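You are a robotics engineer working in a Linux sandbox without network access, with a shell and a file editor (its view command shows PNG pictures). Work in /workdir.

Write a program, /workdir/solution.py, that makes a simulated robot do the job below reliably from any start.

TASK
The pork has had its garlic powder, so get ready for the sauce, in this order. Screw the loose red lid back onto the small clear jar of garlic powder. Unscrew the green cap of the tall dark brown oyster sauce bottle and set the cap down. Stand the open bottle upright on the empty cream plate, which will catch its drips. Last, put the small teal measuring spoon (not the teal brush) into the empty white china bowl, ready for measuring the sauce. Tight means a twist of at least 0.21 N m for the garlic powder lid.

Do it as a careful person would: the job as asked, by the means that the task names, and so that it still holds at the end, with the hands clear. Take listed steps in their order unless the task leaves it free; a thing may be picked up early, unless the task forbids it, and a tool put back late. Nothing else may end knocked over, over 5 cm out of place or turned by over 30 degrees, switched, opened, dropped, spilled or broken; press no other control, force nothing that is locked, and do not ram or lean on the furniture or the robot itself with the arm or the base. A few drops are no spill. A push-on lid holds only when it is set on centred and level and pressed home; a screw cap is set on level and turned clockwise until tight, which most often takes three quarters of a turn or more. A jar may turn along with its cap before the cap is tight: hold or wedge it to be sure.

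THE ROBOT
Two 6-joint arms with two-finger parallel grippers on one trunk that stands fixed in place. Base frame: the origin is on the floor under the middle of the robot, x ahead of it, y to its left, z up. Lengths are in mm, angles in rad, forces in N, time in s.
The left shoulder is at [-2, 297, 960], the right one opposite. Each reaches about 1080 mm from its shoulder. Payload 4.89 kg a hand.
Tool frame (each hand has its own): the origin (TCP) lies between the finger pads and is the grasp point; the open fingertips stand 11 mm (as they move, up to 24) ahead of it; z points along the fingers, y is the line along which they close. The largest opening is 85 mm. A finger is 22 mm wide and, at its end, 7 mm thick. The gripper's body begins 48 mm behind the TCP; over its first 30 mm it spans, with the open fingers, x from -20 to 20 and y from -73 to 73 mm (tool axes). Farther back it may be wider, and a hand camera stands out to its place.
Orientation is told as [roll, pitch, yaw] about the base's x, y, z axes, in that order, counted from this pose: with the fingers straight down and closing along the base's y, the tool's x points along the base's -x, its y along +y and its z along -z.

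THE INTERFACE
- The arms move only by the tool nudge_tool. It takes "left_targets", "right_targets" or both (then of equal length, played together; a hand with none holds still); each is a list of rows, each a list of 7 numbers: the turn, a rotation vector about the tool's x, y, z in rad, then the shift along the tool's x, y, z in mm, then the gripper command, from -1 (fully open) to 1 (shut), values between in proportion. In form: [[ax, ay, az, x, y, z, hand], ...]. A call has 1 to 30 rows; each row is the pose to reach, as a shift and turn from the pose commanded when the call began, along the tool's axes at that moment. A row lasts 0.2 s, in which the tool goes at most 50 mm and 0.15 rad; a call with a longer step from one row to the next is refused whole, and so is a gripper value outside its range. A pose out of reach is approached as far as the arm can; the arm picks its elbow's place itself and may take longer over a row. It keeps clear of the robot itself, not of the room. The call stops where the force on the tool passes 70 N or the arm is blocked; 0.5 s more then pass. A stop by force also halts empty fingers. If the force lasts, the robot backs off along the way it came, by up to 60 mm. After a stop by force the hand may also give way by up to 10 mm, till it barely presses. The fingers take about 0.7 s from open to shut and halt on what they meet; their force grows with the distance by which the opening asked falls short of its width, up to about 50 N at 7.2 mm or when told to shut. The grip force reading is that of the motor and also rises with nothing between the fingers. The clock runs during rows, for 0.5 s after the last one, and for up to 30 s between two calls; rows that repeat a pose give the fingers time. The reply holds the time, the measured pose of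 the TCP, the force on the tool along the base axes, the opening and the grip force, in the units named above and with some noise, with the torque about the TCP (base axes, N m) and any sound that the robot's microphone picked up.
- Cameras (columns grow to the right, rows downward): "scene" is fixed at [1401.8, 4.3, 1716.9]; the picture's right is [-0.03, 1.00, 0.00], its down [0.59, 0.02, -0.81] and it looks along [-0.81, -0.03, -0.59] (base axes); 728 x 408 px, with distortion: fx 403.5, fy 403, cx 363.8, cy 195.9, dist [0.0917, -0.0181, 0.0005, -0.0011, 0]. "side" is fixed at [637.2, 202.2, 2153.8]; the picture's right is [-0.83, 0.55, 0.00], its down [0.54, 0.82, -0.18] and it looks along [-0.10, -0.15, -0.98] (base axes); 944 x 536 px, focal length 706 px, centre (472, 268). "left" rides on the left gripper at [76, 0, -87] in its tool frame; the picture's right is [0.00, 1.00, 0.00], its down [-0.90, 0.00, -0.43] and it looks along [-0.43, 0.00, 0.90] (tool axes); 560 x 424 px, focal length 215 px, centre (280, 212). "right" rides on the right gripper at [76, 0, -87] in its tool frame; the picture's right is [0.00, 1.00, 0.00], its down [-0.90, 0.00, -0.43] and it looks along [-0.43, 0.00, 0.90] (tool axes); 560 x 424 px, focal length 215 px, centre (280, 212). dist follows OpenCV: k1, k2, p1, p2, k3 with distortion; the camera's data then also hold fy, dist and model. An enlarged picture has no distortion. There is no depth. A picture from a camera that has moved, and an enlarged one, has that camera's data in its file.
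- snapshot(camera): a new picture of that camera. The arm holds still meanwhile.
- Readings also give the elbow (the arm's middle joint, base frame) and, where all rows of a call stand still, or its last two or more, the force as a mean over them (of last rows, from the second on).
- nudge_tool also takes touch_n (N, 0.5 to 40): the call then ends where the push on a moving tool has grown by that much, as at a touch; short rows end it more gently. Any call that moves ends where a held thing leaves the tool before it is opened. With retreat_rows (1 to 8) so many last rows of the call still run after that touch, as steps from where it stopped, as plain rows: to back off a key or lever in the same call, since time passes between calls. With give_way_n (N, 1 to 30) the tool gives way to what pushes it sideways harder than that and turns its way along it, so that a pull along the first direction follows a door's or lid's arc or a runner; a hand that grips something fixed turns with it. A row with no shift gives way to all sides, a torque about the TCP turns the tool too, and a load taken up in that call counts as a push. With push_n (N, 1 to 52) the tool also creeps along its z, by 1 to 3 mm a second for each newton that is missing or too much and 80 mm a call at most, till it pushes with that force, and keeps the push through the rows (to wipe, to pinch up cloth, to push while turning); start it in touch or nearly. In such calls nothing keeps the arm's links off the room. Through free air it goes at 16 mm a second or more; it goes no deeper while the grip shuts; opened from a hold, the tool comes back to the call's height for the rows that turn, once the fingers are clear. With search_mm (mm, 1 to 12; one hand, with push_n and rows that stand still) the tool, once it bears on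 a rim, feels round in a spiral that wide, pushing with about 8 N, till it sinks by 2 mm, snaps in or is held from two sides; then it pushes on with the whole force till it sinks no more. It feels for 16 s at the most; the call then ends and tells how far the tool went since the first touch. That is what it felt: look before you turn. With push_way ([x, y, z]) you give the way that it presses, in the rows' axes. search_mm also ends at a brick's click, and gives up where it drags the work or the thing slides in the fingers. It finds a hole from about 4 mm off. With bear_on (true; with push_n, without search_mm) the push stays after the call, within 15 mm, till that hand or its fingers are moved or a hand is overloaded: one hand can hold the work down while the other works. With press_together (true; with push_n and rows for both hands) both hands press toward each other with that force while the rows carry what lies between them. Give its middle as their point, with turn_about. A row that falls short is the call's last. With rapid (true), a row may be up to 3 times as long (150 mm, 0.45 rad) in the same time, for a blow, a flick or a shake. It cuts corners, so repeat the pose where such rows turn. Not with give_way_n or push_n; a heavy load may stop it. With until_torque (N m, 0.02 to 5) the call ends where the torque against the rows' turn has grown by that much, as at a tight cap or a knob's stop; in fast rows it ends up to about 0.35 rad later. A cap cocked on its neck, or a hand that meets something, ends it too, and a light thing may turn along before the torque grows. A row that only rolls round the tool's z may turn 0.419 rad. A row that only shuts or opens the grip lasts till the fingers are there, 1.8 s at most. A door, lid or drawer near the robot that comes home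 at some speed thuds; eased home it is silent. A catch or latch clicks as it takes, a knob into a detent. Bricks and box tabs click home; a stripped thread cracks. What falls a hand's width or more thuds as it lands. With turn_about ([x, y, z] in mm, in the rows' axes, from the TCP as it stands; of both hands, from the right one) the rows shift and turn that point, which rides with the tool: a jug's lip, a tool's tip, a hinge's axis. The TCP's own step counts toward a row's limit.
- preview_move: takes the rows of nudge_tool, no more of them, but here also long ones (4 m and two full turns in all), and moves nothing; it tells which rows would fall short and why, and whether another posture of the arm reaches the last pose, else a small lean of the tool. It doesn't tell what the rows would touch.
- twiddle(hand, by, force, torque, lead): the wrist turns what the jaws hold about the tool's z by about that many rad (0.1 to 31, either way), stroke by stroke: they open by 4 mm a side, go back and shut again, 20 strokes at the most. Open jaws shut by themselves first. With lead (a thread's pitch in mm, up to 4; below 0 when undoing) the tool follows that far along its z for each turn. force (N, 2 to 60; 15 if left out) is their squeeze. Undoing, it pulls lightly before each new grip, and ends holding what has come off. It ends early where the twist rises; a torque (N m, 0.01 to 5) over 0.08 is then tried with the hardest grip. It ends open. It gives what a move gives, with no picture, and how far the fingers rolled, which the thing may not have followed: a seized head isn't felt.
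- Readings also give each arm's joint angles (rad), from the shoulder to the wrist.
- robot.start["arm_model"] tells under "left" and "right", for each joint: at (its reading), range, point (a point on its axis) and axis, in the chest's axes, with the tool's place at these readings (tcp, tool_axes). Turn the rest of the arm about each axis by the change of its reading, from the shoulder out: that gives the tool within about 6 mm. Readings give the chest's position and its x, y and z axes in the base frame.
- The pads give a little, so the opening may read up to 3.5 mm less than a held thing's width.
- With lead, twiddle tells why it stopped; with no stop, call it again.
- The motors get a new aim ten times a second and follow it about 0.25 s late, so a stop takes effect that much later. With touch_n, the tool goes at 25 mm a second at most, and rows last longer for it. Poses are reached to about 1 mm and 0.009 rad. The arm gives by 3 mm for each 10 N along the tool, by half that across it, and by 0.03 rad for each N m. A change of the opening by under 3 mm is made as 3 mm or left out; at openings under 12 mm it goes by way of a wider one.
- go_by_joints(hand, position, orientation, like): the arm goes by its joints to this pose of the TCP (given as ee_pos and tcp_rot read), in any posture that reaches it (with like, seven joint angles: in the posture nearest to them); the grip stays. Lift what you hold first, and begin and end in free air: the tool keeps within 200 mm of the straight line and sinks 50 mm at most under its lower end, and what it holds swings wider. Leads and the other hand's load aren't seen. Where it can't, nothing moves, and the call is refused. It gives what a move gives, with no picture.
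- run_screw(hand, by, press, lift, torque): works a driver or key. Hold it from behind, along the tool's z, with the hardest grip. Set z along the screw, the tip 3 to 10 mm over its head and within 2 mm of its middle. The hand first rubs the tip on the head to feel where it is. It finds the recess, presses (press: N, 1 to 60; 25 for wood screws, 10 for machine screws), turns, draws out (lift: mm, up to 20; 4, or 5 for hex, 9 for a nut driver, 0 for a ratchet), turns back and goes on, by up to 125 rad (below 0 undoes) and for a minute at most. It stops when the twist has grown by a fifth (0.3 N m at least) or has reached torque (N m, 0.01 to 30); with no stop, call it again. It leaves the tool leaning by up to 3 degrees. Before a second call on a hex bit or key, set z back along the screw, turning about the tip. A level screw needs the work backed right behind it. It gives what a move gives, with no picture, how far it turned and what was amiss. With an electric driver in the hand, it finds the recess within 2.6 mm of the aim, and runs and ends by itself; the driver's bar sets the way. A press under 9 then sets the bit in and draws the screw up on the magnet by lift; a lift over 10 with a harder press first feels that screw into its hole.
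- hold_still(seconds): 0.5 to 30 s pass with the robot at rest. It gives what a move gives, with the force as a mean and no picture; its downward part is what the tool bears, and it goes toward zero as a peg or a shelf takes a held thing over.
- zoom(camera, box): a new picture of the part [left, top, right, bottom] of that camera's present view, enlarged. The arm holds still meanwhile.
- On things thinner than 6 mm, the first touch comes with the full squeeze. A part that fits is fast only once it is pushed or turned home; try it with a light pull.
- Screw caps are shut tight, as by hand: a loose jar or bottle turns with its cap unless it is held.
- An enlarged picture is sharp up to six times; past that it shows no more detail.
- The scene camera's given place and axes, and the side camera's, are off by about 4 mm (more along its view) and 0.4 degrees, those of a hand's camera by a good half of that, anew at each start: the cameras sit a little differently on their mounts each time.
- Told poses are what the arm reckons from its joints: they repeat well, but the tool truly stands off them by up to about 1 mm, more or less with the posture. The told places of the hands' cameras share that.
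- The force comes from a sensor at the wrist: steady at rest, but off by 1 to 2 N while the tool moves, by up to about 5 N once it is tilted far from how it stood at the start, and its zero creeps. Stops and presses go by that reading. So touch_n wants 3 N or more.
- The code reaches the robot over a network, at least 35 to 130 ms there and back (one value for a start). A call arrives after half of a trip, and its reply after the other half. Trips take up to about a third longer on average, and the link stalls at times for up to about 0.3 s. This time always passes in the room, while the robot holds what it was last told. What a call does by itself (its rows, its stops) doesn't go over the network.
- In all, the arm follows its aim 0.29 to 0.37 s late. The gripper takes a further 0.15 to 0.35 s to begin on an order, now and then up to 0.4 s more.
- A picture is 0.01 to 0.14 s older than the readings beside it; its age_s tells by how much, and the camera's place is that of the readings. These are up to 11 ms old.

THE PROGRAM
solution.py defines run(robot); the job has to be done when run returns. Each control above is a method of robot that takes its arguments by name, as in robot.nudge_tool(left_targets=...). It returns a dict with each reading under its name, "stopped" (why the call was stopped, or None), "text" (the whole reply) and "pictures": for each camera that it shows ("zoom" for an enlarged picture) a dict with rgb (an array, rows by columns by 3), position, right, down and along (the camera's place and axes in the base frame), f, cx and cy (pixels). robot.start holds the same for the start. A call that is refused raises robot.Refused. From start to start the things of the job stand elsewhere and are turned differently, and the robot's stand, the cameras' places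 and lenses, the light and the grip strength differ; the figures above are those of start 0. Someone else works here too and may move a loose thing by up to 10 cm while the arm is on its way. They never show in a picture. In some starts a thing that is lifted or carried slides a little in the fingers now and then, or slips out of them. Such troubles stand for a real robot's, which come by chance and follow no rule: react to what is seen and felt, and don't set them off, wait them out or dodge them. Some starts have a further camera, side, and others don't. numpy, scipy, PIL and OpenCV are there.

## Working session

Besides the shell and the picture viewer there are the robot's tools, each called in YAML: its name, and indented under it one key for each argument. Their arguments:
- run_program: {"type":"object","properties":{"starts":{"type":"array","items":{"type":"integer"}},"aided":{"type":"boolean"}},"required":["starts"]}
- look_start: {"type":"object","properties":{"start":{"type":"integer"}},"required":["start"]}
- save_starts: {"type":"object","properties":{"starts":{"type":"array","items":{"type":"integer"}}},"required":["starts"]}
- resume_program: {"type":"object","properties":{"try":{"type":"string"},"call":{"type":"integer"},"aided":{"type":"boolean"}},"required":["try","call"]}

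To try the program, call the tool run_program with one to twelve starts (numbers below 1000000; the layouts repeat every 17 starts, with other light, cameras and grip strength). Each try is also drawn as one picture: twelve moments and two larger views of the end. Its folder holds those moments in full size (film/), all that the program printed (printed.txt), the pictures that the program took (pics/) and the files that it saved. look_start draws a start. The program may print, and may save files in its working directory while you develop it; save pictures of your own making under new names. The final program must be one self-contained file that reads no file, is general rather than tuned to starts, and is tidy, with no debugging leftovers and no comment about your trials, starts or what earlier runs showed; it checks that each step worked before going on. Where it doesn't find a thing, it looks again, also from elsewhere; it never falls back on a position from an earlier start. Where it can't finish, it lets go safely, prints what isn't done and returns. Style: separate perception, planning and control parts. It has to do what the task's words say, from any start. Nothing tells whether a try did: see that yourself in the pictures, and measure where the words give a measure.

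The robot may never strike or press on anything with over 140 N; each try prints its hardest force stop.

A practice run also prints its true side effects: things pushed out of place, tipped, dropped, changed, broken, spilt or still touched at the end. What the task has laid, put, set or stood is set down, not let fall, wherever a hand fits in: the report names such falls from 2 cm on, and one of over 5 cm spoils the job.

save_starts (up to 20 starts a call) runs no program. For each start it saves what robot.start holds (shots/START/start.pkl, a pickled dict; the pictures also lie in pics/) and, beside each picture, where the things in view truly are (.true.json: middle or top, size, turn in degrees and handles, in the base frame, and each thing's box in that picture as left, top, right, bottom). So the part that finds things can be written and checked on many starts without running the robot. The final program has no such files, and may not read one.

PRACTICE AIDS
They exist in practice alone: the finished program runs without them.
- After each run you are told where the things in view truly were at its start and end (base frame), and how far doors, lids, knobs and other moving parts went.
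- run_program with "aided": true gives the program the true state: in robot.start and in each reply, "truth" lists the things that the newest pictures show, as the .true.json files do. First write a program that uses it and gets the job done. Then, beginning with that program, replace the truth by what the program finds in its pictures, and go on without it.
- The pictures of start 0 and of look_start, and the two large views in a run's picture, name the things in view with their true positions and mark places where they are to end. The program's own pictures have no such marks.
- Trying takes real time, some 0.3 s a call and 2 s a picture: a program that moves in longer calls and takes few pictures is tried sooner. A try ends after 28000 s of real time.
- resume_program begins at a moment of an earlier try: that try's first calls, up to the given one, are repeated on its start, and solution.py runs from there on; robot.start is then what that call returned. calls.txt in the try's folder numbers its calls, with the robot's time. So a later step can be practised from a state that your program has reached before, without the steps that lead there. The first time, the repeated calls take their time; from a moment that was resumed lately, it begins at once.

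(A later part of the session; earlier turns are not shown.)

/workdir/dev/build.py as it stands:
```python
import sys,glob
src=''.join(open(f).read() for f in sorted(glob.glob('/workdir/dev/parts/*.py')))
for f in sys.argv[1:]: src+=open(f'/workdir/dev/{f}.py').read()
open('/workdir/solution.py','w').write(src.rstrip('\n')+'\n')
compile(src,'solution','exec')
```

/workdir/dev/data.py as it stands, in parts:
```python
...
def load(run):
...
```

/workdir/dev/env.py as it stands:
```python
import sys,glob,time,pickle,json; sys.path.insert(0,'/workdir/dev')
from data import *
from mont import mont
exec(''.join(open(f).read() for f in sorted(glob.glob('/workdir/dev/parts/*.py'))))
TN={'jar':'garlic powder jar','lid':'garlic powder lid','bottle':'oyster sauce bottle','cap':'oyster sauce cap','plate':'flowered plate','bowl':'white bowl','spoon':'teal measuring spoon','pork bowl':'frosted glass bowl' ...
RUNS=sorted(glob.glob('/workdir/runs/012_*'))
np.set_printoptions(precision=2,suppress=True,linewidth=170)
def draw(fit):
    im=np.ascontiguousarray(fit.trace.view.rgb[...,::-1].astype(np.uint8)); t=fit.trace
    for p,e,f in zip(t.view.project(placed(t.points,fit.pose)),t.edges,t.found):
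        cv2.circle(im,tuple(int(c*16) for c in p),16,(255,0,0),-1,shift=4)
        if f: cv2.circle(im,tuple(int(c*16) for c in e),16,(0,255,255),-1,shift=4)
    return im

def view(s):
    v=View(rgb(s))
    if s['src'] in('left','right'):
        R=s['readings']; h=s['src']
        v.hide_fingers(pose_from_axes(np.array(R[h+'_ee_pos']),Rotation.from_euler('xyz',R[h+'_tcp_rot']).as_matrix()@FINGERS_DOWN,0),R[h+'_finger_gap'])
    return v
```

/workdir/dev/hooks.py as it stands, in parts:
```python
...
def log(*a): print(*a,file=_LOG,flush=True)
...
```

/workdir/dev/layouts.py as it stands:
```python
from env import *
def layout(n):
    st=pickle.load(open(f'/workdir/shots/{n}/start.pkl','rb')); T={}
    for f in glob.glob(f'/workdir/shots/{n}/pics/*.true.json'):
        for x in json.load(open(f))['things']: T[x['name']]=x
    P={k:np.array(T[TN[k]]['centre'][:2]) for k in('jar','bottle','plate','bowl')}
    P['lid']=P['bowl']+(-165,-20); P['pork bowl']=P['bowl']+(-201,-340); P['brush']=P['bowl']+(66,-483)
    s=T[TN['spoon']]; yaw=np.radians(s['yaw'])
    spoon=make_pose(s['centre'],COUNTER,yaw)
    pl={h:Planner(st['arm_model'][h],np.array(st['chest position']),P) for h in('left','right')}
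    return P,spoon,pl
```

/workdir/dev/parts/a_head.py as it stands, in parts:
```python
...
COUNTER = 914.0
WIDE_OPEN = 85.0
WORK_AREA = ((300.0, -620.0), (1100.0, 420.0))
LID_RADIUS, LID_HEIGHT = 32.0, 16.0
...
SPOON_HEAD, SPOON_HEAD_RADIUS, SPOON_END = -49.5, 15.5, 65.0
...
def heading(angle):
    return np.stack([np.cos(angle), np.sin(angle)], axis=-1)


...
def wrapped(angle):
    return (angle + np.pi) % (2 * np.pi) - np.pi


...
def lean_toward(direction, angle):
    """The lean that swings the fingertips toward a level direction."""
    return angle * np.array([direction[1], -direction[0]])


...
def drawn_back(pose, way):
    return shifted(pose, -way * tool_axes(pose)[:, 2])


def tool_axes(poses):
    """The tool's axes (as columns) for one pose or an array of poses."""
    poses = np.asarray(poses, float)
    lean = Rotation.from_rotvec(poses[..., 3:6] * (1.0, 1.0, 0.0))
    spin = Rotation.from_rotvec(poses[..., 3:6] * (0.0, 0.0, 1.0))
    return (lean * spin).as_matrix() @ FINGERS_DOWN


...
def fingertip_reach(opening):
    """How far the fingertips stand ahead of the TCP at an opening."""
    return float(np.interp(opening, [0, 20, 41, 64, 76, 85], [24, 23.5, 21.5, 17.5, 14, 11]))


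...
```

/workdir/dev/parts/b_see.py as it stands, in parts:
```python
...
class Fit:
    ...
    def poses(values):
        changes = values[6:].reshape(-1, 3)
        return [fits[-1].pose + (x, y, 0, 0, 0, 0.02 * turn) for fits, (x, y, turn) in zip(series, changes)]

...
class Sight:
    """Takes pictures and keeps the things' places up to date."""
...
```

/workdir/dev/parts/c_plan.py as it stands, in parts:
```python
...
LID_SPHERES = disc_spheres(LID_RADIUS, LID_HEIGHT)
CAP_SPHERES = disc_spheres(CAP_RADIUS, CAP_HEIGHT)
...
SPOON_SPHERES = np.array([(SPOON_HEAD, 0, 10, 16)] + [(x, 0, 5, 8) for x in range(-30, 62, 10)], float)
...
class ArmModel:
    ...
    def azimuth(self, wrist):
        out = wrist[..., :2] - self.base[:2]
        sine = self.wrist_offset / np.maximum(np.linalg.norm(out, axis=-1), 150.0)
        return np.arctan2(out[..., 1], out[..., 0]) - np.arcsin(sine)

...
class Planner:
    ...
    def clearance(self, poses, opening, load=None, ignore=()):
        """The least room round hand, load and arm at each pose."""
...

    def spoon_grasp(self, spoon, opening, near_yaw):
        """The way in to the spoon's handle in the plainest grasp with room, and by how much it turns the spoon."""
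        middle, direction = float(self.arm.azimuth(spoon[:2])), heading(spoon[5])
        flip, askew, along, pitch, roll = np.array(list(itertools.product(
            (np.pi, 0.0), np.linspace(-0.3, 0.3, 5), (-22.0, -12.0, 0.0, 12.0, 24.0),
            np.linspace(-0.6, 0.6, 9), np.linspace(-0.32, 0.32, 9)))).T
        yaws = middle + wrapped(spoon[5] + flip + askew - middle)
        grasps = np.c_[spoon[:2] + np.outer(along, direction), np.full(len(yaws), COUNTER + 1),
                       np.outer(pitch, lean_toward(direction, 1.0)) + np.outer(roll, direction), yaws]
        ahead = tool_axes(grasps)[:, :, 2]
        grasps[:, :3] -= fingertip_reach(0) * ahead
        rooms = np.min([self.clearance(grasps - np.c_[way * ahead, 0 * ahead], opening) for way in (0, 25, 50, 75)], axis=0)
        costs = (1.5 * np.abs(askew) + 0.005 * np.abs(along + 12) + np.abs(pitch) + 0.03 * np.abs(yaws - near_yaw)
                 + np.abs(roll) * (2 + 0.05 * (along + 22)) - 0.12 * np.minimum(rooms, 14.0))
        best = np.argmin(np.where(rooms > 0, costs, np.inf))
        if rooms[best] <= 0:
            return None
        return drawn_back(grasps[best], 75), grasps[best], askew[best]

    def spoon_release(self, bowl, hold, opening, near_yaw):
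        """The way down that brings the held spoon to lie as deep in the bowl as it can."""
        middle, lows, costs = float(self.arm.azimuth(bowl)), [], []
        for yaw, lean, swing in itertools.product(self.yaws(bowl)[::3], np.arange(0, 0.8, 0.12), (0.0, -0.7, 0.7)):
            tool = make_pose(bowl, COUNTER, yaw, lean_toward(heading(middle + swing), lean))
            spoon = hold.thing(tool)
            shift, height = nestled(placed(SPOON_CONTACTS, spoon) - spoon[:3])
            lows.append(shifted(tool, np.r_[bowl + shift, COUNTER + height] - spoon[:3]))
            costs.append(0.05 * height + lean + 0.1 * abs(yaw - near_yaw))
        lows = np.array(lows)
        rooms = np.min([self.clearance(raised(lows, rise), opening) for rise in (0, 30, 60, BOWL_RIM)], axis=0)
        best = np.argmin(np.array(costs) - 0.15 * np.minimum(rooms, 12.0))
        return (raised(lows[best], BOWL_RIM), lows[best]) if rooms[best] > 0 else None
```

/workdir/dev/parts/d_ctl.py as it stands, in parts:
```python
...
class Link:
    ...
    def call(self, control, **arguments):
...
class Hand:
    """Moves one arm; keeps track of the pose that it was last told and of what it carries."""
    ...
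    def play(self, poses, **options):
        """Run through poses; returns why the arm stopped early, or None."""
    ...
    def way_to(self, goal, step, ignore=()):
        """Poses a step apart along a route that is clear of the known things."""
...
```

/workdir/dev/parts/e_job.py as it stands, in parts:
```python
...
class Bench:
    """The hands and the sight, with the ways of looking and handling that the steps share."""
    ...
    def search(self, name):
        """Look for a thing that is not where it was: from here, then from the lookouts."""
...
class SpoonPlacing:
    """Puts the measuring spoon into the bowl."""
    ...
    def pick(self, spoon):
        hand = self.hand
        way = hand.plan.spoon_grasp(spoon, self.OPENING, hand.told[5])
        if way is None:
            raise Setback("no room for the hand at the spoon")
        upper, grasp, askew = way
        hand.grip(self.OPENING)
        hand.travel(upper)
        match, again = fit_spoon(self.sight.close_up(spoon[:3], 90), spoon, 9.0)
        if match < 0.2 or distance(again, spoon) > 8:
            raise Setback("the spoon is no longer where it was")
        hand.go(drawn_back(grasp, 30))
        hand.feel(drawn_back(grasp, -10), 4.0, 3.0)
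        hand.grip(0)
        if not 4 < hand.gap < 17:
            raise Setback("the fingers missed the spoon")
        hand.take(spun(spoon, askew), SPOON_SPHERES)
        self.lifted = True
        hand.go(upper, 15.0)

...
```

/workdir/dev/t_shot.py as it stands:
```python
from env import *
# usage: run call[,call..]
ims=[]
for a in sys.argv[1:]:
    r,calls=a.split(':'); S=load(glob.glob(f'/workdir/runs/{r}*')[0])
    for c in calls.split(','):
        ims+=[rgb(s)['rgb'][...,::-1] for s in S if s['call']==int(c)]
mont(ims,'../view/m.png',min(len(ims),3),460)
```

View /workdir/view/m.png

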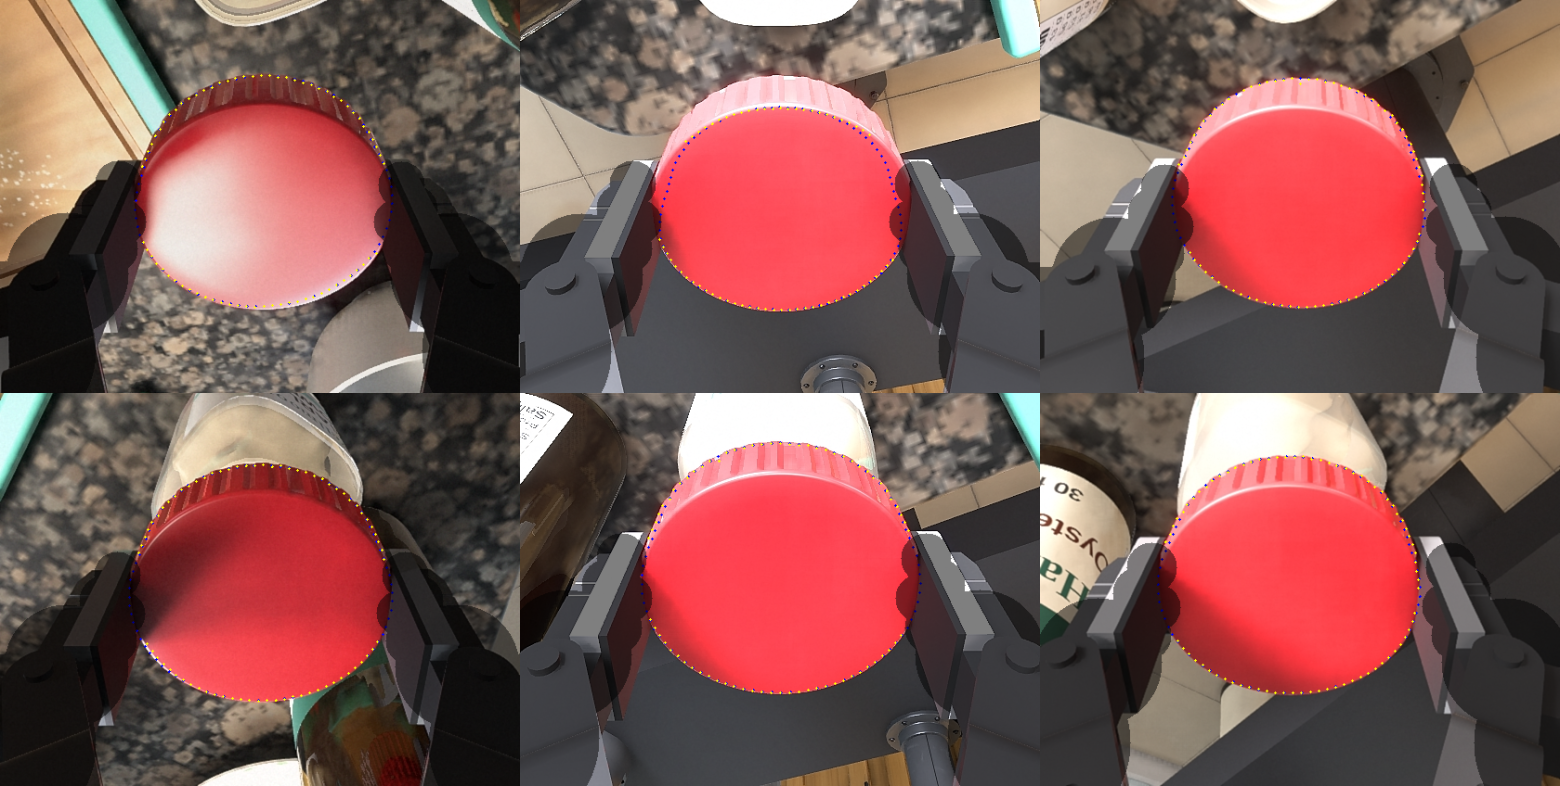

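```bash
cd /workdir/dev && python3 t_shot.py 019_start108:109,112,115,126,129,132; ls -la /workdir/view/m.png; ls /view 2>/dev/null; grep -h "spoon_grasp ((" -A6 ../runs/01[789]*/log.txt | grep -E "spoon_grasp \(|g[0-9.]+/[34][0-9]" | cut -c1-150 | paste - - | awk '{print}' | cut -c1-260 | head -50
```

```text
-rw-r--r-- 1 agent agent 1557267 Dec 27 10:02 /workdir/view/m.png
## spoon_grasp (([ 766.54, -184.43,  938.31,    0.24,    0.01,   -0.12]), (-0.15), 12.992382432873313)	## spoon_grasp (([ 812.02, -260.89,  934.74,   -0.6 ,    0.11,   -1.77]), (-0.15), 11.218837062905163)
## spoon_grasp (([ 922.55, -295.66,  938.92,    0.01,   -0.08,   -1.45]), (0.0), 16.479780345586327)	## spoon_grasp (([ 820.97, -351.55,  934.74,   -0.56,    0.24,   -1.99]), (-0.15), 11.556206697531529)
## spoon_grasp (([ 810.72, -202.28,  936.61,   -0.45,   -0.05,    1.69]), (0.0), 16.15488416300292)	## spoon_grasp (([ 759.32, -227.25,  934.16,   -0.64,    0.08,    1.82]), (0.0), 15.833516460025983)
## spoon_grasp (([ 848.51, -359.54,  937.93,   -0.27,    0.12,    1.15]), (0.0), 14.324878129110914)	## spoon_grasp (([ 867.16, -363.97,  939.  ,    0.  ,    0.  ,   -2.67]), (0.0), 13.836820325570727)
## spoon_grasp (([ 962.85, -302.44,  938.69,   -0.02,   -0.16,    1.45]), (0.0), 45.872908725867944)	## spoon_grasp (([ 904.19, -289.52,  939.  ,   -0.  ,    0.  ,   -2.84]), (0.0), 15.580937486720984)
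## spoon_grasp (([ 857.15, -243.88,  939.  ,    0.  ,   -0.  ,   -0.69]), (0.0), 15.507309449813079)	## spoon_grasp (([ 811.44, -266.05,  934.74,   -0.59,    0.15,   -1.84]), (-0.15), 10.772118493476555)
## spoon_grasp (([ 867.81, -283.18,  939.  ,    0.  ,    0.  ,   -2.8 ]), (0.3), 20.511818254748135)	## spoon_grasp (([ 857.73, -346.05,  939.  ,   -0.  ,    0.  ,    1.46]), (0.0), 13.99430871251198)
## spoon_grasp (([ 878.26, -297.86,  939.  ,   -0.  ,    0.  ,    1.13]), (0.0), 27.345530361720193)	## spoon_grasp (([ 889.35, -565.85,  939.  ,   -0.  ,    0.  ,   -1.58]), (0.0), 100.38628644569678)
## spoon_grasp (([ 818.59, -360.37,  938.69,   -0.02,    0.16,   -1.47]), (0.0), 14.512546072965051)	## spoon_grasp (([ 803.99, -332.7 ,  938.73,    0.09,    0.12,    2.47]), (0.0), 20.97352236129175)
## spoon_grasp (([ 903.8 , -288.58,  939.  ,   -0.  ,    0.  ,   -2.85]), (0.0), 17.506968008770855)	## spoon_grasp (([ 857.28, -244.56,  939.  ,    0.  ,   -0.  ,   -0.68]), (0.0), 16.273737731271325)
## spoon_grasp (([ 813.51, -265.08,  934.74,   -0.59,    0.15,   -1.83]), (-0.15), 9.870651959927539)	## spoon_grasp (([ 868.95, -282.48,  939.  ,    0.  ,    0.  ,   -2.81]), (0.3), 18.53249519040287)
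## spoon_grasp (([ 770.34, -187.12,  937.52,    0.31,    0.16,    0.04]), (0.0), 12.781556233347143)	  [114] t181.5 r n1 p[771.1 -188.5 942.5] r[0.316 0.154 0.068] F[-0.4 -0.4 0.1] T[0.05 -0.03 -0.03] g12.3/46.8   
## spoon_grasp (([ 858.05, -346.25,  939.  ,   -0.  ,    0.  ,    1.46]), (0.0), 15.654602062606585)	  [126] t211.8 r n1 p[857.8 -346.5 938.3] r[0.004 0.003 1.464] F[0.9 -0.1 1.3] T[0.01 0.01 -0.01] g13.0/46.9   
## spoon_grasp (([ 879.22, -297.67,  939.  ,   -0.  ,    0.  ,    1.12]), (0.0), 31.34185678781398)	## spoon_grasp (([ 817.18, -359.45,  938.69,   -0.02,    0.16,   -1.47]), (0.0), 17.598422180075154)
## spoon_grasp (([ 806.01, -334.21,  938.73,    0.09,    0.12,    2.47]), (0.0), 19.42148912534246)	## spoon_grasp (([ 815.74, -259.62,  934.74,   -0.59,    0.12,   -1.79]), (-0.15), 15.746387871276227)
  [118] t192.4 r n1 p[818.1 -247.7 950.2] r[0.004 -0.611 -1.78] F[-1.7 -0.7 5.7] T[0.09 0.11 0.03] g3.6/43.4   	## spoon_grasp (([ 815.  , -261.97,  934.16,   -0.63,    0.14,   -1.71]), (-0.3), 12.949886478827185)
  [135] t215.5 r n1 p[817.7 -250.8 947.7] r[-0.065 -0.646 -1.679] F[-0.9 -1.4 5.1] T[0.06 0.07 0.05] g4.3/44.6   	## spoon_grasp (([ 925.2 , -295.62,  938.92,    0.01,   -0.08,   -1.46]), (0.0), 14.860497256790559)
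## spoon_grasp (([ 821.01, -353.25,  934.74,   -0.56,    0.24,   -2.  ]), (-0.15), 11.066926234233065)	## spoon_grasp (([ 810.39, -199.36,  936.61,   -0.45,   -0.05,    1.67]), (0.0), 17.49091987364156)
  [122] t210.1 r n1 p[811.0 -197.7 940.0] r[-0.002 0.452 1.667] F[-0.1 0.0 3.2] T[-0.07 0.02 0.0] g11.9/46.6   	
```

View /workdir/view/m.png

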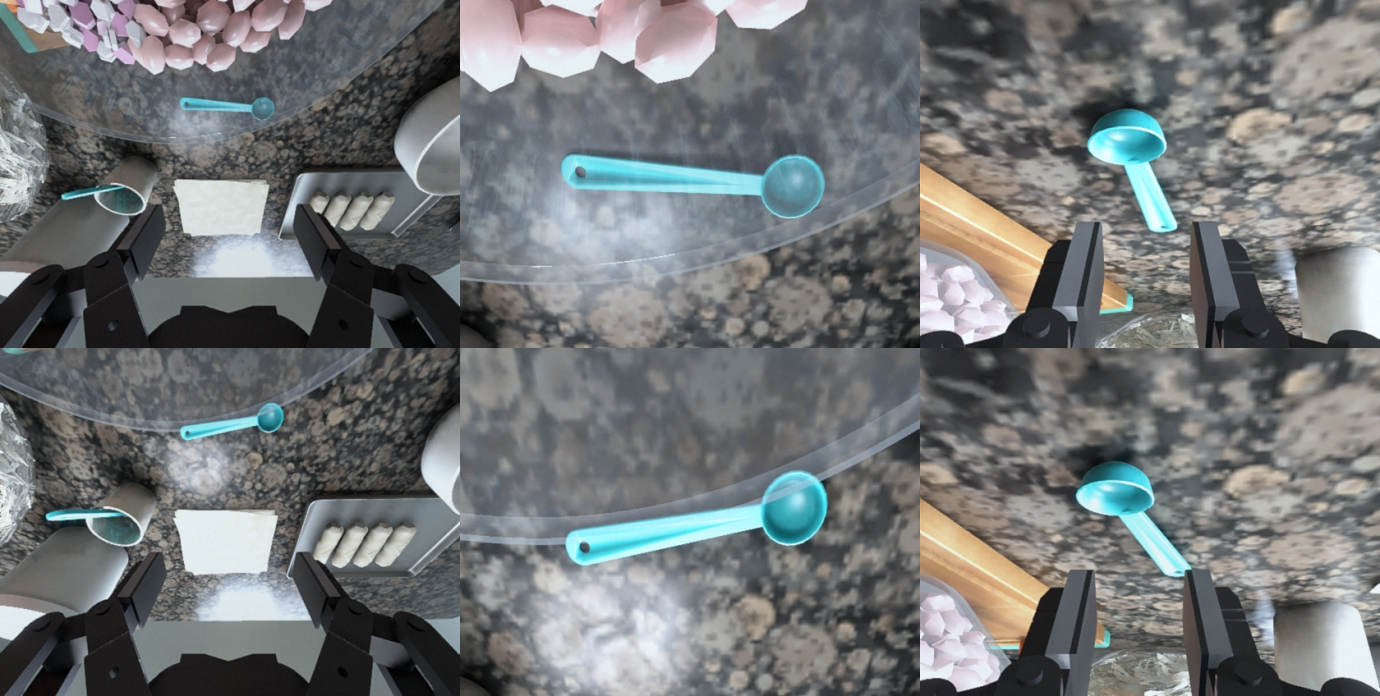

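```bash
cd /workdir && cat > dev/t_spg.py <<'E'
import glob,re,sys
for f in sorted(sum([glob.glob(f'/workdir/runs/{r}_*/log.txt') for r in sys.argv[1:]],[])):
    L=open(f).read().split('\n')
    for i,l in enumerate(L):
        if l.startswith('## spoon_grasp'):
            g=[float(x) for x in re.findall(r'-?\d+\.?\d*',l.split('spoon_grasp')[1])]
            for j in range(i,i+10):
                if "'touch_n': 4.0" in L[j]:
                    def ex(s):
                        p=re.search(r'p\[(.*?)\]',s).group(1).split(); F=re.search(r'F\[(.*?)\]',s).group(1); gg=re.search(r'g([\d.]+)/',s).group(1); return p[2],F,gg
                    rest=[x for x in L[j+1:j+5] if ' r n' in x]
                    print(f.split('/')[3],'z',g[2],'lean',g[3:5],'yaw',g[5],'askew',g[6],'| touch',ex(L[j])[0],'d',round(float(ex(L[j])[0])-g[2],1),'| grip',ex(rest[0]),ex(rest[1])[2], 'camside' , L[j].split('r[')[1].split(']')[0])
                    break
E
python3 dev/t_spg.py 017 018 019
```

```text
019_start100 z 939.0 lean [0.0, -0.0] yaw -0.68 askew 0.0 | touch 937.7 d -1.3 | grip ('938.2', '-0.6 -1.1 1.9', '13.5') 13.5 camside 0.002 0.002 -0.683
019_start101 z 934.74 lean [-0.59, 0.15] yaw -1.83 askew -0.15 | touch 940.4 d 5.7 | grip ('940.8', '-0.5 -3.9 0.4', '15.9') 15.9 camside 0.01 -0.607 -1.842
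019_start102 z 939.0 lean [0.0, 0.0] yaw -2.81 askew 0.3 | touch 937.4 d -1.6 | grip ('937.8', '0.5 0.4 1.6', '14.4') 14.4 camside 0.002 0.0 -2.812
019_start103 z 937.52 lean [0.31, 0.16] yaw 0.04 askew 0.0 | touch 942.5 d 5.0 | grip ('942.5', '-0.4 -0.4 0.1', '12.3') 12.3 camside 0.316 0.152 0.068
019_start104 z 939.0 lean [-0.0, 0.0] yaw 1.46 askew 0.0 | touch 937.9 d -1.1 | grip ('938.3', '0.9 -0.1 1.3', '13.0') 13.0 camside 0.004 0.003 1.464
019_start105 z 939.0 lean [-0.0, 0.0] yaw 1.12 askew 0.0 | touch 937.3 d -1.7 | grip ('937.8', '0.7 -0.8 2.2', '12.3') 12.3 camside 0.0 0.002 1.126
019_start106 z 938.69 lean [-0.02, 0.16] yaw -1.47 askew 0.0 | touch 940.3 d 1.6 | grip ('940.2', '-0.4 -0.1 -0.1', '12.6') 12.6 camside -0.163 -0.006 -1.466
019_start107 z 938.73 lean [0.09, 0.12] yaw 2.47 askew 0.0 | touch 939.5 d 0.8 | grip ('940.2', '0.2 -0.4 1.8', '11.6') 11.6 camside 0.002 -0.148 2.468
019_start108 z 934.74 lean [-0.59, 0.12] yaw -1.79 askew -0.15 | touch 947.7 d 13.0 | grip ('950.2', '-1.7 -0.7 5.7', '3.6') 22.0 camside 0.007 -0.609 -1.784
019_start108 z 934.16 lean [-0.63, 0.14] yaw -1.71 askew -0.3 | touch 945.5 d 11.3 | grip ('947.7', '-0.9 -1.4 5.1', '4.3') 3.6 camside -0.063 -0.644 -1.679
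019_start109 z 938.92 lean [0.01, -0.08] yaw -1.46 askew 0.0 | touch 939.0 d 0.1 | grip ('939.2', '0.6 0.6 0.6', '12.7') 12.7 camside 0.078 0.002 -1.454
019_start110 z 934.74 lean [-0.56, 0.24] yaw -2.0 askew -0.15 | touch 944.4 d 9.7 | grip ('945.9', '-1.4 -0.1 2.4', '12.4') 12.4 camside 0.012 -0.605 -1.993
019_start111 z 936.61 lean [-0.45, -0.05] yaw 1.67 askew 0.0 | touch 939.6 d 3.0 | grip ('940.0', '-0.1 0.0 3.2', '11.9') 11.9 camside -0.002 0.452 1.667
```

```bash
cd /workdir && cat > dev/t_boff.py <<'E'
import glob,re,sys,numpy as np
for f in sorted(sum([glob.glob(f'/workdir/runs/{r}_*/log.txt') for r in sys.argv[1:]],[])):
    T=open(f).read()
    b=[l for l in T.split('\n') if l.startswith('## find_band')][-1]; p=[l for l in T.split('\n') if l.startswith("## measure ('plate'")][-1]
    n=lambda s:[float(x) for x in re.findall(r'-?\d+\.?\d*',s)]
    b=n(b); p=n(p); o=np.array(b[:2])-p[:2]; h=np.array([np.cos(-.4),np.sin(-.4)])
    print(f.split('/')[3],o.round(1),'along',round(o@h,1), 'truth', (np.array(b[2:4])-p[:2]).round(1) if len(b)>3 else '', 'slip' if 'slipped' in T else '')
E
python3 dev/t_boff.py 017 018 019; cat dev/t_pl.py; grep -h "spoon_grasp ((" -A8 runs/017_start23/log.txt | cut -c1-200
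```

```text
017_start18 [-2.1  1.7] along -2.6 truth [-0.1  0.3] 
017_start23 [14.1 -4.3] along 14.7 truth [10.6 -2.8] 
017_start24 [ 8.8 -3.7] along 9.5 truth [ 9.1 -2.8] 
017_start25 [13.6 -5.6] along 14.7 truth [16.3 -6.7] 
017_start26 [11.4 -0. ] along 10.6 truth [11.  -1.4] 
017_start29 [ 4.3 -0.3] along 4.1 truth [ 1.7 -0.7] 
018_start27 [-11.5   3.8] along -12.0 truth [-5.4  2.3] 
018_start28 [-2.8 -2.1] along -1.8 truth [-7.6  0.8] 
018_start30 [3.8 2. ] along 2.7 truth [-7.   2.6] 
018_start31 [-3.7  2.6] along -4.4 truth [-2.2  2. ] 
018_start32 [-9.1 -4.1] along -6.8 truth [-7.4  0.9] 
018_start33 [ 3.9 -3.8] along 5.0 truth [ 5.2 -3. ] 
018_start34 [-0.3 -6.2] along 2.1 truth [ 2.7 -1.6] 
018_start36 [ 0.4 -0.6] along 0.6 truth [0.9 0.2] slip
018_start37 [-6.2  3.4] along -7.0 truth [-5.3  0.8] 
018_start38 [ 4.  -2.2] along 4.5 truth [ 0.8 -1.5] 
018_start39 [ 5.5 -2.1] along 5.8 truth [ 5.  -2.2] 
018_start48 [-5.4  6. ] along -7.3 truth [-4.9  0.6] 
019_start100 [-4.1 -1.9] along -3.0 truth  
019_start101 [6.4 2.4] along 4.9 truth  
019_start102 [ 6.  -5.9] along 7.9 truth  
019_start103 [-10.2   6.7] along -12.0 truth  
019_start104 [3.8 4.5] along 1.8 truth  
019_start105 [-4.8  2.6] along -5.5 truth  
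019_start106 [-13.2  -0.1] along -12.1 truth  slip
019_start107 [-7.2 -0.5] along -6.5 truth  
019_start108 [-0.  -1.4] along 0.6 truth  
019_start109 [2.4 0.5] along 2.0 truth  
019_start110 [ 9.8 -3.9] along 10.5 truth  
019_start111 [4.1 4.6] along 2.0 truth  
from layouts import *
for n in range(17):
    P,sp,pl=layout(n); p=pl['right']; P['bottle']=P['plate']; t=time.time()
    r=p.spoon_grasp(sp,26,0.)
    if r is None: print(n,'NONE',sp[:2],sp[5]); continue
    a,g,ask=r; hold=Hold(g,spun(sp,ask)); t1=time.time()-t; rel=p.spoon_release(P['bowl'],hold,26,g[5]); d=heading(sp[5])
    print(n,sp[:2],f'yaw {wrapped(g[5]-sp[5]):.2f} along {-hold.foot@hold.axes[:,0]:.0f} lean {g[3:5]@lean_toward(d,1):.2f} {g[3:5]@d:.2f} room {p.path_clearance([a,g],26):.0f} | rel',end=' ')
    if rel is None: print('NONE'); continue
    th=hold.thing(rel[1]); ax=tool_axes(th)@FINGERS_DOWN
    print(rel[1][3:],f'h {th[2]-COUNTER:.0f} tilt {ax[2,0]:.2f} roll {ax[2,1]:.2f} room {p.path_clearance(rel,26):.0f}',p.route(a,rel[0],12,hold.spheres(SPOON_SPHERES)) is not None,f'{t1:.1f} {time.time()-t:.1f}s')
## spoon_grasp (([ 812.02, -260.89,  934.74,   -0.6 ,    0.11,   -1.77]), (-0.15), 11.218837062905163)
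     truth egg roll wrapper [1045.0, -306.0, 918.0] -> [1041.0, -309.0, 919.0] {}
     truth egg roll wrapper [1041.0, -309.0, 919.0] -> [1041.0, -305.0, 916.0] {}
     truth egg roll wrapper [1041.0, -305.0, 916.0] -> [1043.0, -311.0, 917.0] {}
     truth egg roll wrapper [1043.0, -311.0, 917.0] -> [1045.0, -306.0, 918.0] {}
  [113] t189.3 r n1 p[814.5 -296.6 1109.4] r[-0.004 -0.252 -0.016] F[-0.2 1.0 -0.5] T[-0.12 -0.04 -0.05] g25.9/0.1   
     truth egg roll wrapper [1045.0, -306.0, 918.0] -> [1041.0, -309.0, 919.0] {}
     truth egg roll wrapper [1041.0, -309.0, 919.0] -> [1041.0, -305.0, 916.0] {}
     truth egg roll wrapper [1041.0, -305.0, 916.0] -> [1043.0, -311.0, 917.0] {}
```

```bash
cd /workdir/dev && python3 build.py hooks dev_run && python3 t_pl.py > /tmp/before.txt; python3 - <<'E'
import re
p='/workdir/dev/parts/c_plan.py'; s=open(p).read()
old="""        yaws = middle + wrapped(spoon[5] + flip + askew - middle)
"""
new="""        past_head = SPOON_HEAD + SPOON_HEAD_RADIUS - 1 + FINGER_WIDTH / 2 * (1 / np.cos(pitch) + np.tan(pitch))
        along = np.maximum(along, past_head)
        yaws = middle + wrapped(spoon[5] + flip + askew - middle)
"""
assert old in s; s=s.replace(old,new)
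old="""        rooms = np.min([self.clearance(grasps - np.c_[way * ahead, 0 * ahead], opening) for way in (0, 25, 50, 75)], axis=0)
"""
new="""        rooms = np.min([self.clearance(grasps - np.c_[way * ahead, 0 * ahead], opening)
                        for way in (0, 25, 50, 75)], axis=0)
"""
assert old in s; s=s.replace(old,new)
open(p,'w').write(s)
p='/workdir/dev/parts/a_head.py'; s=open(p).read()
s=s.replace("WIDE_OPEN = 85.0\n","WIDE_OPEN, FINGER_WIDTH = 85.0, 22.0\n"); open(p,'w').write(s)
p='/workdir/dev/parts/e_job.py'; s=open(p).read()
s=s.replace("if not 4 < hand.gap < 17:","if not 2.5 < hand.gap < 20:"); open(p,'w').write(s)
E
python3 build.py hooks dev_run && python3 t_pl.py > /tmp/after.txt; cut -d'|' -f1 /tmp/before.txt > /tmp/b1; cut -d'|' -f1 /tmp/after.txt | cut -d']' -f2 | paste /tmp/b1 -; cat layouts.py; grep -h -o " g[0-3]\.[0-9]/[0-9.]*" ../runs/*/log.txt | sort | uniq -c
```

```text
0 [ 854. -283.] yaw -2.84 along 11 lean 0.00 0.00 room 17 	 yaw -2.84 along 11 lean 0.00 0.00 room 17 
1 [ 788. -178.] yaw 0.00 along -18 lean -0.15 0.32 room 13 	 yaw 0.00 along -18 lean -0.15 0.32 room 13 
2 [ 857. -357.] yaw -3.14 along -12 lean 0.00 0.00 room 15 	 yaw -3.14 along -12 lean 0.00 0.00 room 15 
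3 [ 875. -309.] yaw -3.14 along -12 lean 0.00 0.00 room 30 	 yaw -3.14 along -12 lean 0.00 0.00 room 30 
4 [ 817. -381.] yaw 0.00 along -22 lean 0.00 -0.16 room 19 	 yaw 0.00 along -22 lean 0.00 -0.16 room 19 
5 [ 785. -318.] yaw 0.00 along -26 lean 0.15 0.00 room 21 	 yaw 0.00 along -26 lean 0.15 0.00 room 21 
6 [ 809. -294.] yaw -0.15 along -35 lean 0.60 -0.08 room 14 	 yaw -0.15 along -28 lean 0.60 -0.08 room 10 
7 [ 925. -284.] yaw -3.14 along -12 lean -0.00 -0.08 room 16 	 yaw -3.14 along -12 lean -0.00 -0.08 room 16 
8 [ 809. -388.] yaw -0.15 along -35 lean 0.60 -0.08 room 10 	 yaw -0.15 along -28 lean 0.60 -0.08 room 5 
9 [ 813. -224.] yaw -3.14 along -29 lean 0.30 -0.00 room 16 	 yaw -3.14 along -27 lean 0.30 -0.00 room 15 
10 [ 837. -384.] yaw -3.14 along -22 lean 0.45 0.00 room 16 	 yaw -3.14 along -22 lean 0.45 0.00 room 16 
11 [ 855. -370.] yaw -3.14 along 12 lean 0.00 0.00 room 16 	 yaw -3.14 along 12 lean 0.00 0.00 room 16 
12 [ 763. -263.] yaw -3.14 along -35 lean 0.60 -0.24 room 15 	 yaw -3.14 along -28 lean 0.45 -0.32 room 11 
13 [ 964. -324.] yaw -3.14 along -22 lean -0.00 0.16 room 47 	 yaw -3.14 along -22 lean -0.00 0.16 room 47 
14 [ 890. -293.] yaw 0.00 along -12 lean 0.00 0.00 room 15 	 yaw 0.00 along -12 lean 0.00 0.00 room 15 
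15 [ 858. -246.] yaw 0.00 along 0 lean 0.00 0.00 room 18 	 yaw 0.00 along 0 lean 0.00 0.00 room 18 
16 [ 805. -301.] yaw 2.99 along 37 lean -0.60 0.08 room 16 	 yaw 2.99 along 37 lean -0.60 0.08 room 16 
from env import *
def layout(n):
    st=pickle.load(open(f'/workdir/shots/{n}/start.pkl','rb')); T={}
    for f in glob.glob(f'/workdir/shots/{n}/pics/*.true.json'):
        for x in json.load(open(f))['things']: T[x['name']]=x
    P={k:np.array(T[TN[k]]['centre'][:2]) for k in('jar','bottle','plate','bowl')}
    P['lid']=P['bowl']+(-165,-20); P['pork bowl']=P['bowl']+(-201,-340); P['brush']=P['bowl']+(66,-483)
    s=T[TN['spoon']]; yaw=np.radians(s['yaw'])
    spoon=make_pose(s['centre'],COUNTER,yaw)
    pl={h:Planner(st['arm_model'][h],np.array(st['chest position']),P) for h in('left','right')}
    return P,spoon,pl
      1  g3.2/42.7
      1  g3.2/42.9
      1  g3.2/43.1
      1  g3.6/43.2
      1  g3.6/43.4
```

```bash
cd /workdir/dev && python3 - <<'E'
p='/workdir/dev/parts/c_plan.py'; s=open(p).read()
old=s[s.index("    def spoon_grasp("):s.index("    def spoon_release(")]
new='''    def spoon_grasp(self, spoon, opening, near_yaw):
        """The way in to the spoon's handle in the plainest grasp with room, and by how much it turns the spoon."""
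        middle, direction = float(self.arm.azimuth(spoon[:2])), heading(spoon[5])
        flip, askew, along, pitch, roll = np.array(list(itertools.product(
            (np.pi, 0.0), np.linspace(-0.3, 0.3, 5), (-22.0, -15.0, -10.0, 0.0, 12.0, 24.0),
            np.linspace(-0.6, 0.6, 9), np.linspace(-0.32, 0.32, 9)))).T
        yaws = middle + wrapped(spoon[5] + flip + askew - middle)
        grasps = np.c_[spoon[:2] + np.outer(along, direction), np.full(len(yaws), COUNTER + 1),
                       np.outer(pitch, lean_toward(direction, 1.0)) + np.outer(roll, direction), yaws]
        ahead = tool_axes(grasps)[:, :, 2]
        grasps[:, :3] -= fingertip_reach(0) * ahead
        rooms = np.min([self.clearance(grasps - np.c_[way * ahead, 0 * ahead], opening)
                        for way in (0, 25, 50, 75)], axis=0)
        finger_edge = along - FINGER_WIDTH / 2 * (1 / np.cos(pitch) + np.tan(pitch))
        over_head = np.maximum(SPOON_HEAD + SPOON_HEAD_RADIUS - 2 - finger_edge, 0)
        costs = (1.5 * np.abs(askew) + 0.005 * np.abs(along + 12) + np.abs(pitch) + 0.03 * np.abs(yaws - near_yaw)
                 + np.abs(roll) * (2 + 0.05 * (along + 22)) + 0.12 * (over_head - np.minimum(rooms, 14.0)))
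        best = np.argmin(np.where(rooms > 0, costs, np.inf))
        if rooms[best] <= 0:
            return None
        return drawn_back(grasps[best], 75), grasps[best], askew[best]

'''
s=s.replace(old,new); open(p,'w').write(s)
E
python3 build.py hooks dev_run && python3 t_pl.py | cut -c1-170
cat > trouble.py <<'E'

# ---- artificial troubles (dev only) ----
_run2=run
SCEN={0:'move lid',1:'move jar',2:'move bottle',3:'move plate',4:'move spoon',5:'move bowl',7:'drop lid',9:'drop cap',11:'drop spoon',13:'move jar small',14:'drop lid high',15:'drop cap high',6:'',8:'',10:'drop spoon',12:'',16:'move lid early'}
def run(robot):
    import glob as _g
    T={x['name']:x for x in robot.start['truth']}
    best=None
    for n in range(17):
        U={}
        for f in _g.glob(f'/workdir/shots/{n}/pics/*.true.json'):
            for x in _json.load(open(f))['things']: U[x['name']]=x
        d=sum(np.linalg.norm(np.subtract(U[k]['centre'],T[k]['centre'])) for k in ('oyster sauce bottle','flowered plate','white bowl') if k in T and k in U)
        if best is None or d<best[0]: best=(d,n)
    sc=SCEN[best[1]].split(); print('scenario',sc,best); done=[]
    if sc and sc[0]=='move':
        name=sc[1]
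        off={'lid':(0,70),'jar':(10,-75),'bottle':(-20,-45),'plate':(-50,20),'bowl':(-70,0),'spoon':(50,0)}[name]
        if 'small' in sc: off=(10,-22)
        off=np.array(off,float)
        if name=='spoon':
            f=SpoonPlacing.locate
            def g(s):
                r=f(s)
                if not done: done.append(1); r=r.copy(); r[:2]+=off; log('!! TROUBLE',sc)
                return r
            SpoonPlacing.locate=g
        else:
            f=Bench.locate
            def g(s,nm,vp,calibrating=False,sure=Sight.SURE):
                if nm==name and not done and (name=='bowl' or 'early' in sc):
                    done.append(1); s.places[nm]=s.places[nm]+off; log('!! TROUBLE',sc)
                r=f(s,nm,vp,calibrating,sure)
                if nm==name and not done and not(nm=='lid' and calibrating):
                    done.append(1); r=r.copy(); r[:2]+=off; s.places[nm]=r[:2].copy(); log('!! TROUBLE',sc)
                return r
            Bench.locate=g
    if sc and sc[0]=='drop':
        spheres={'lid':LID_SPHERES,'cap':CAP_SPHERES,'spoon':SPOON_SPHERES}[sc[1]]
        f=Hand.travel
        def g(s,goal,step=40.0):
            if s.hold is not None and s.side=='right' and not done and len(s.load)==len(spheres) and s.load[0,3]==spheres[0,3]:
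                done.append(1); poses=s.way_to(goal,step)
                k={'lid':len(poses)//2 if 'high' in sc else 1,'cap':len(poses)//2 if 'high' in sc else len(poses)-1,'spoon':len(poses)//3}[sc[1]]
                s.play(poses[:max(k,1)]); log('!! TROUBLE',sc,s.told)
                o=1-2*min(s.gap+8,85)/85
                s.link.call('nudge_tool',right_targets=[[0,0,0,0,0,0,o]]*3)
                s.link.call('nudge_tool',right_targets=[[0,0,0,0,0,0,1]]*3)
            return f(s,goal,step)
        Hand.travel=g
    _run2(robot)
E
python3 build.py hooks dev_run trouble
```

```text
0 [ 854. -283.] yaw -2.84 along 11 lean 0.00 0.00 room 17 | rel [ 0.08 -0.22 -2.44] h 37 tilt 0.22 roll -0.08 room 14 True 0.6 0.8s
1 [ 788. -178.] yaw 0.00 along -11 lean -0.15 0.32 room 14 | rel [ 0.    0.   -0.08] h 42 tilt 0.15 roll -0.31 room 17 True 0.5 0.6s
2 [ 857. -357.] yaw -3.14 along -10 lean 0.00 0.00 room 14 | rel [ 0.1  -0.07  1.35] h 36 tilt -0.11 roll 0.05 room 14 True 0.4 0.5s
3 [ 875. -309.] yaw -3.14 along -10 lean 0.00 0.00 room 29 | rel [ 0.04 -0.11  0.8 ] h 35 tilt -0.11 roll 0.06 room 13 True 0.4 0.6s
4 [ 817. -381.] yaw 0.00 along -22 lean 0.00 -0.16 room 19 | rel [ 0.1  -0.06 -2.18] h 36 tilt -0.12 roll 0.15 room 12 True 0.5 0.6s
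5 [ 785. -318.] yaw 0.00 along -19 lean 0.15 0.00 room 16 | rel [0.   0.   2.62] h 36 tilt -0.15 roll 0.00 room 12 True 0.4 0.5s
6 [ 809. -294.] yaw -0.15 along -28 lean 0.60 -0.08 room 11 | rel [-0.04 -0.11 -0.04] h 40 tilt -0.47 roll -0.05 room 8 True 0.4 0.8s
7 [ 925. -284.] yaw -3.14 along -15 lean -0.00 -0.08 room 15 | rel [-0.14 -0.33 -0.71] h 36 tilt -0.34 roll -0.03 room 9 True 0.4 0.6s
8 [ 809. -388.] yaw -0.15 along -28 lean 0.60 -0.08 room 6 | rel [-0.05 -0.11 -0.1 ] h 40 tilt -0.47 roll -0.05 room 8 True 0.4 0.9s
9 [ 813. -224.] yaw -3.14 along -20 lean 0.45 0.00 room 19 | rel [-0.04 -0.11  2.96] h 36 tilt -0.33 roll -0.02 room 11 True 0.4 0.6s
10 [ 837. -384.] yaw -3.14 along -20 lean 0.45 0.00 room 15 | rel [0.  0.  2.9] h 37 tilt -0.43 roll 0.00 room 14 True 0.4 0.9s
11 [ 855. -370.] yaw -3.14 along 12 lean 0.00 0.00 room 16 | rel [ 0.2  -0.13 -2.5 ] h 37 tilt 0.22 roll 0.08 room 12 True 0.4 0.6s
12 [ 763. -263.] yaw -3.14 along -28 lean 0.60 -0.32 room 18 | rel [-0.04 -0.11  2.98] h 39 tilt -0.45 roll 0.29 room 9 True 0.4 0.9s
13 [ 964. -324.] yaw -3.14 along -22 lean -0.00 0.16 room 47 | rel [ 0.3  -0.2   0.79] h 37 tilt -0.35 roll -0.22 room 11 True 0.4 0.7s
14 [ 890. -293.] yaw 0.00 along -15 lean 0.00 0.00 room 18 | rel [ 0.3  -0.2  -2.21] h 36 tilt -0.35 roll -0.02 room 15 True 0.4 0.7s
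15 [ 858. -246.] yaw 0.00 along 0 lean 0.00 0.00 room 18 | rel [ 0.21 -0.12 -2.14] h 34 tilt -0.24 roll -0.01 room 12 True 0.5 0.6s
16 [ 805. -301.] yaw 2.99 along 37 lean -0.60 0.08 room 16 | rel [-0.04 -0.11 -0.04] h 36 tilt 0.47 roll 0.05 room 9 True 0.4 0.9s
```

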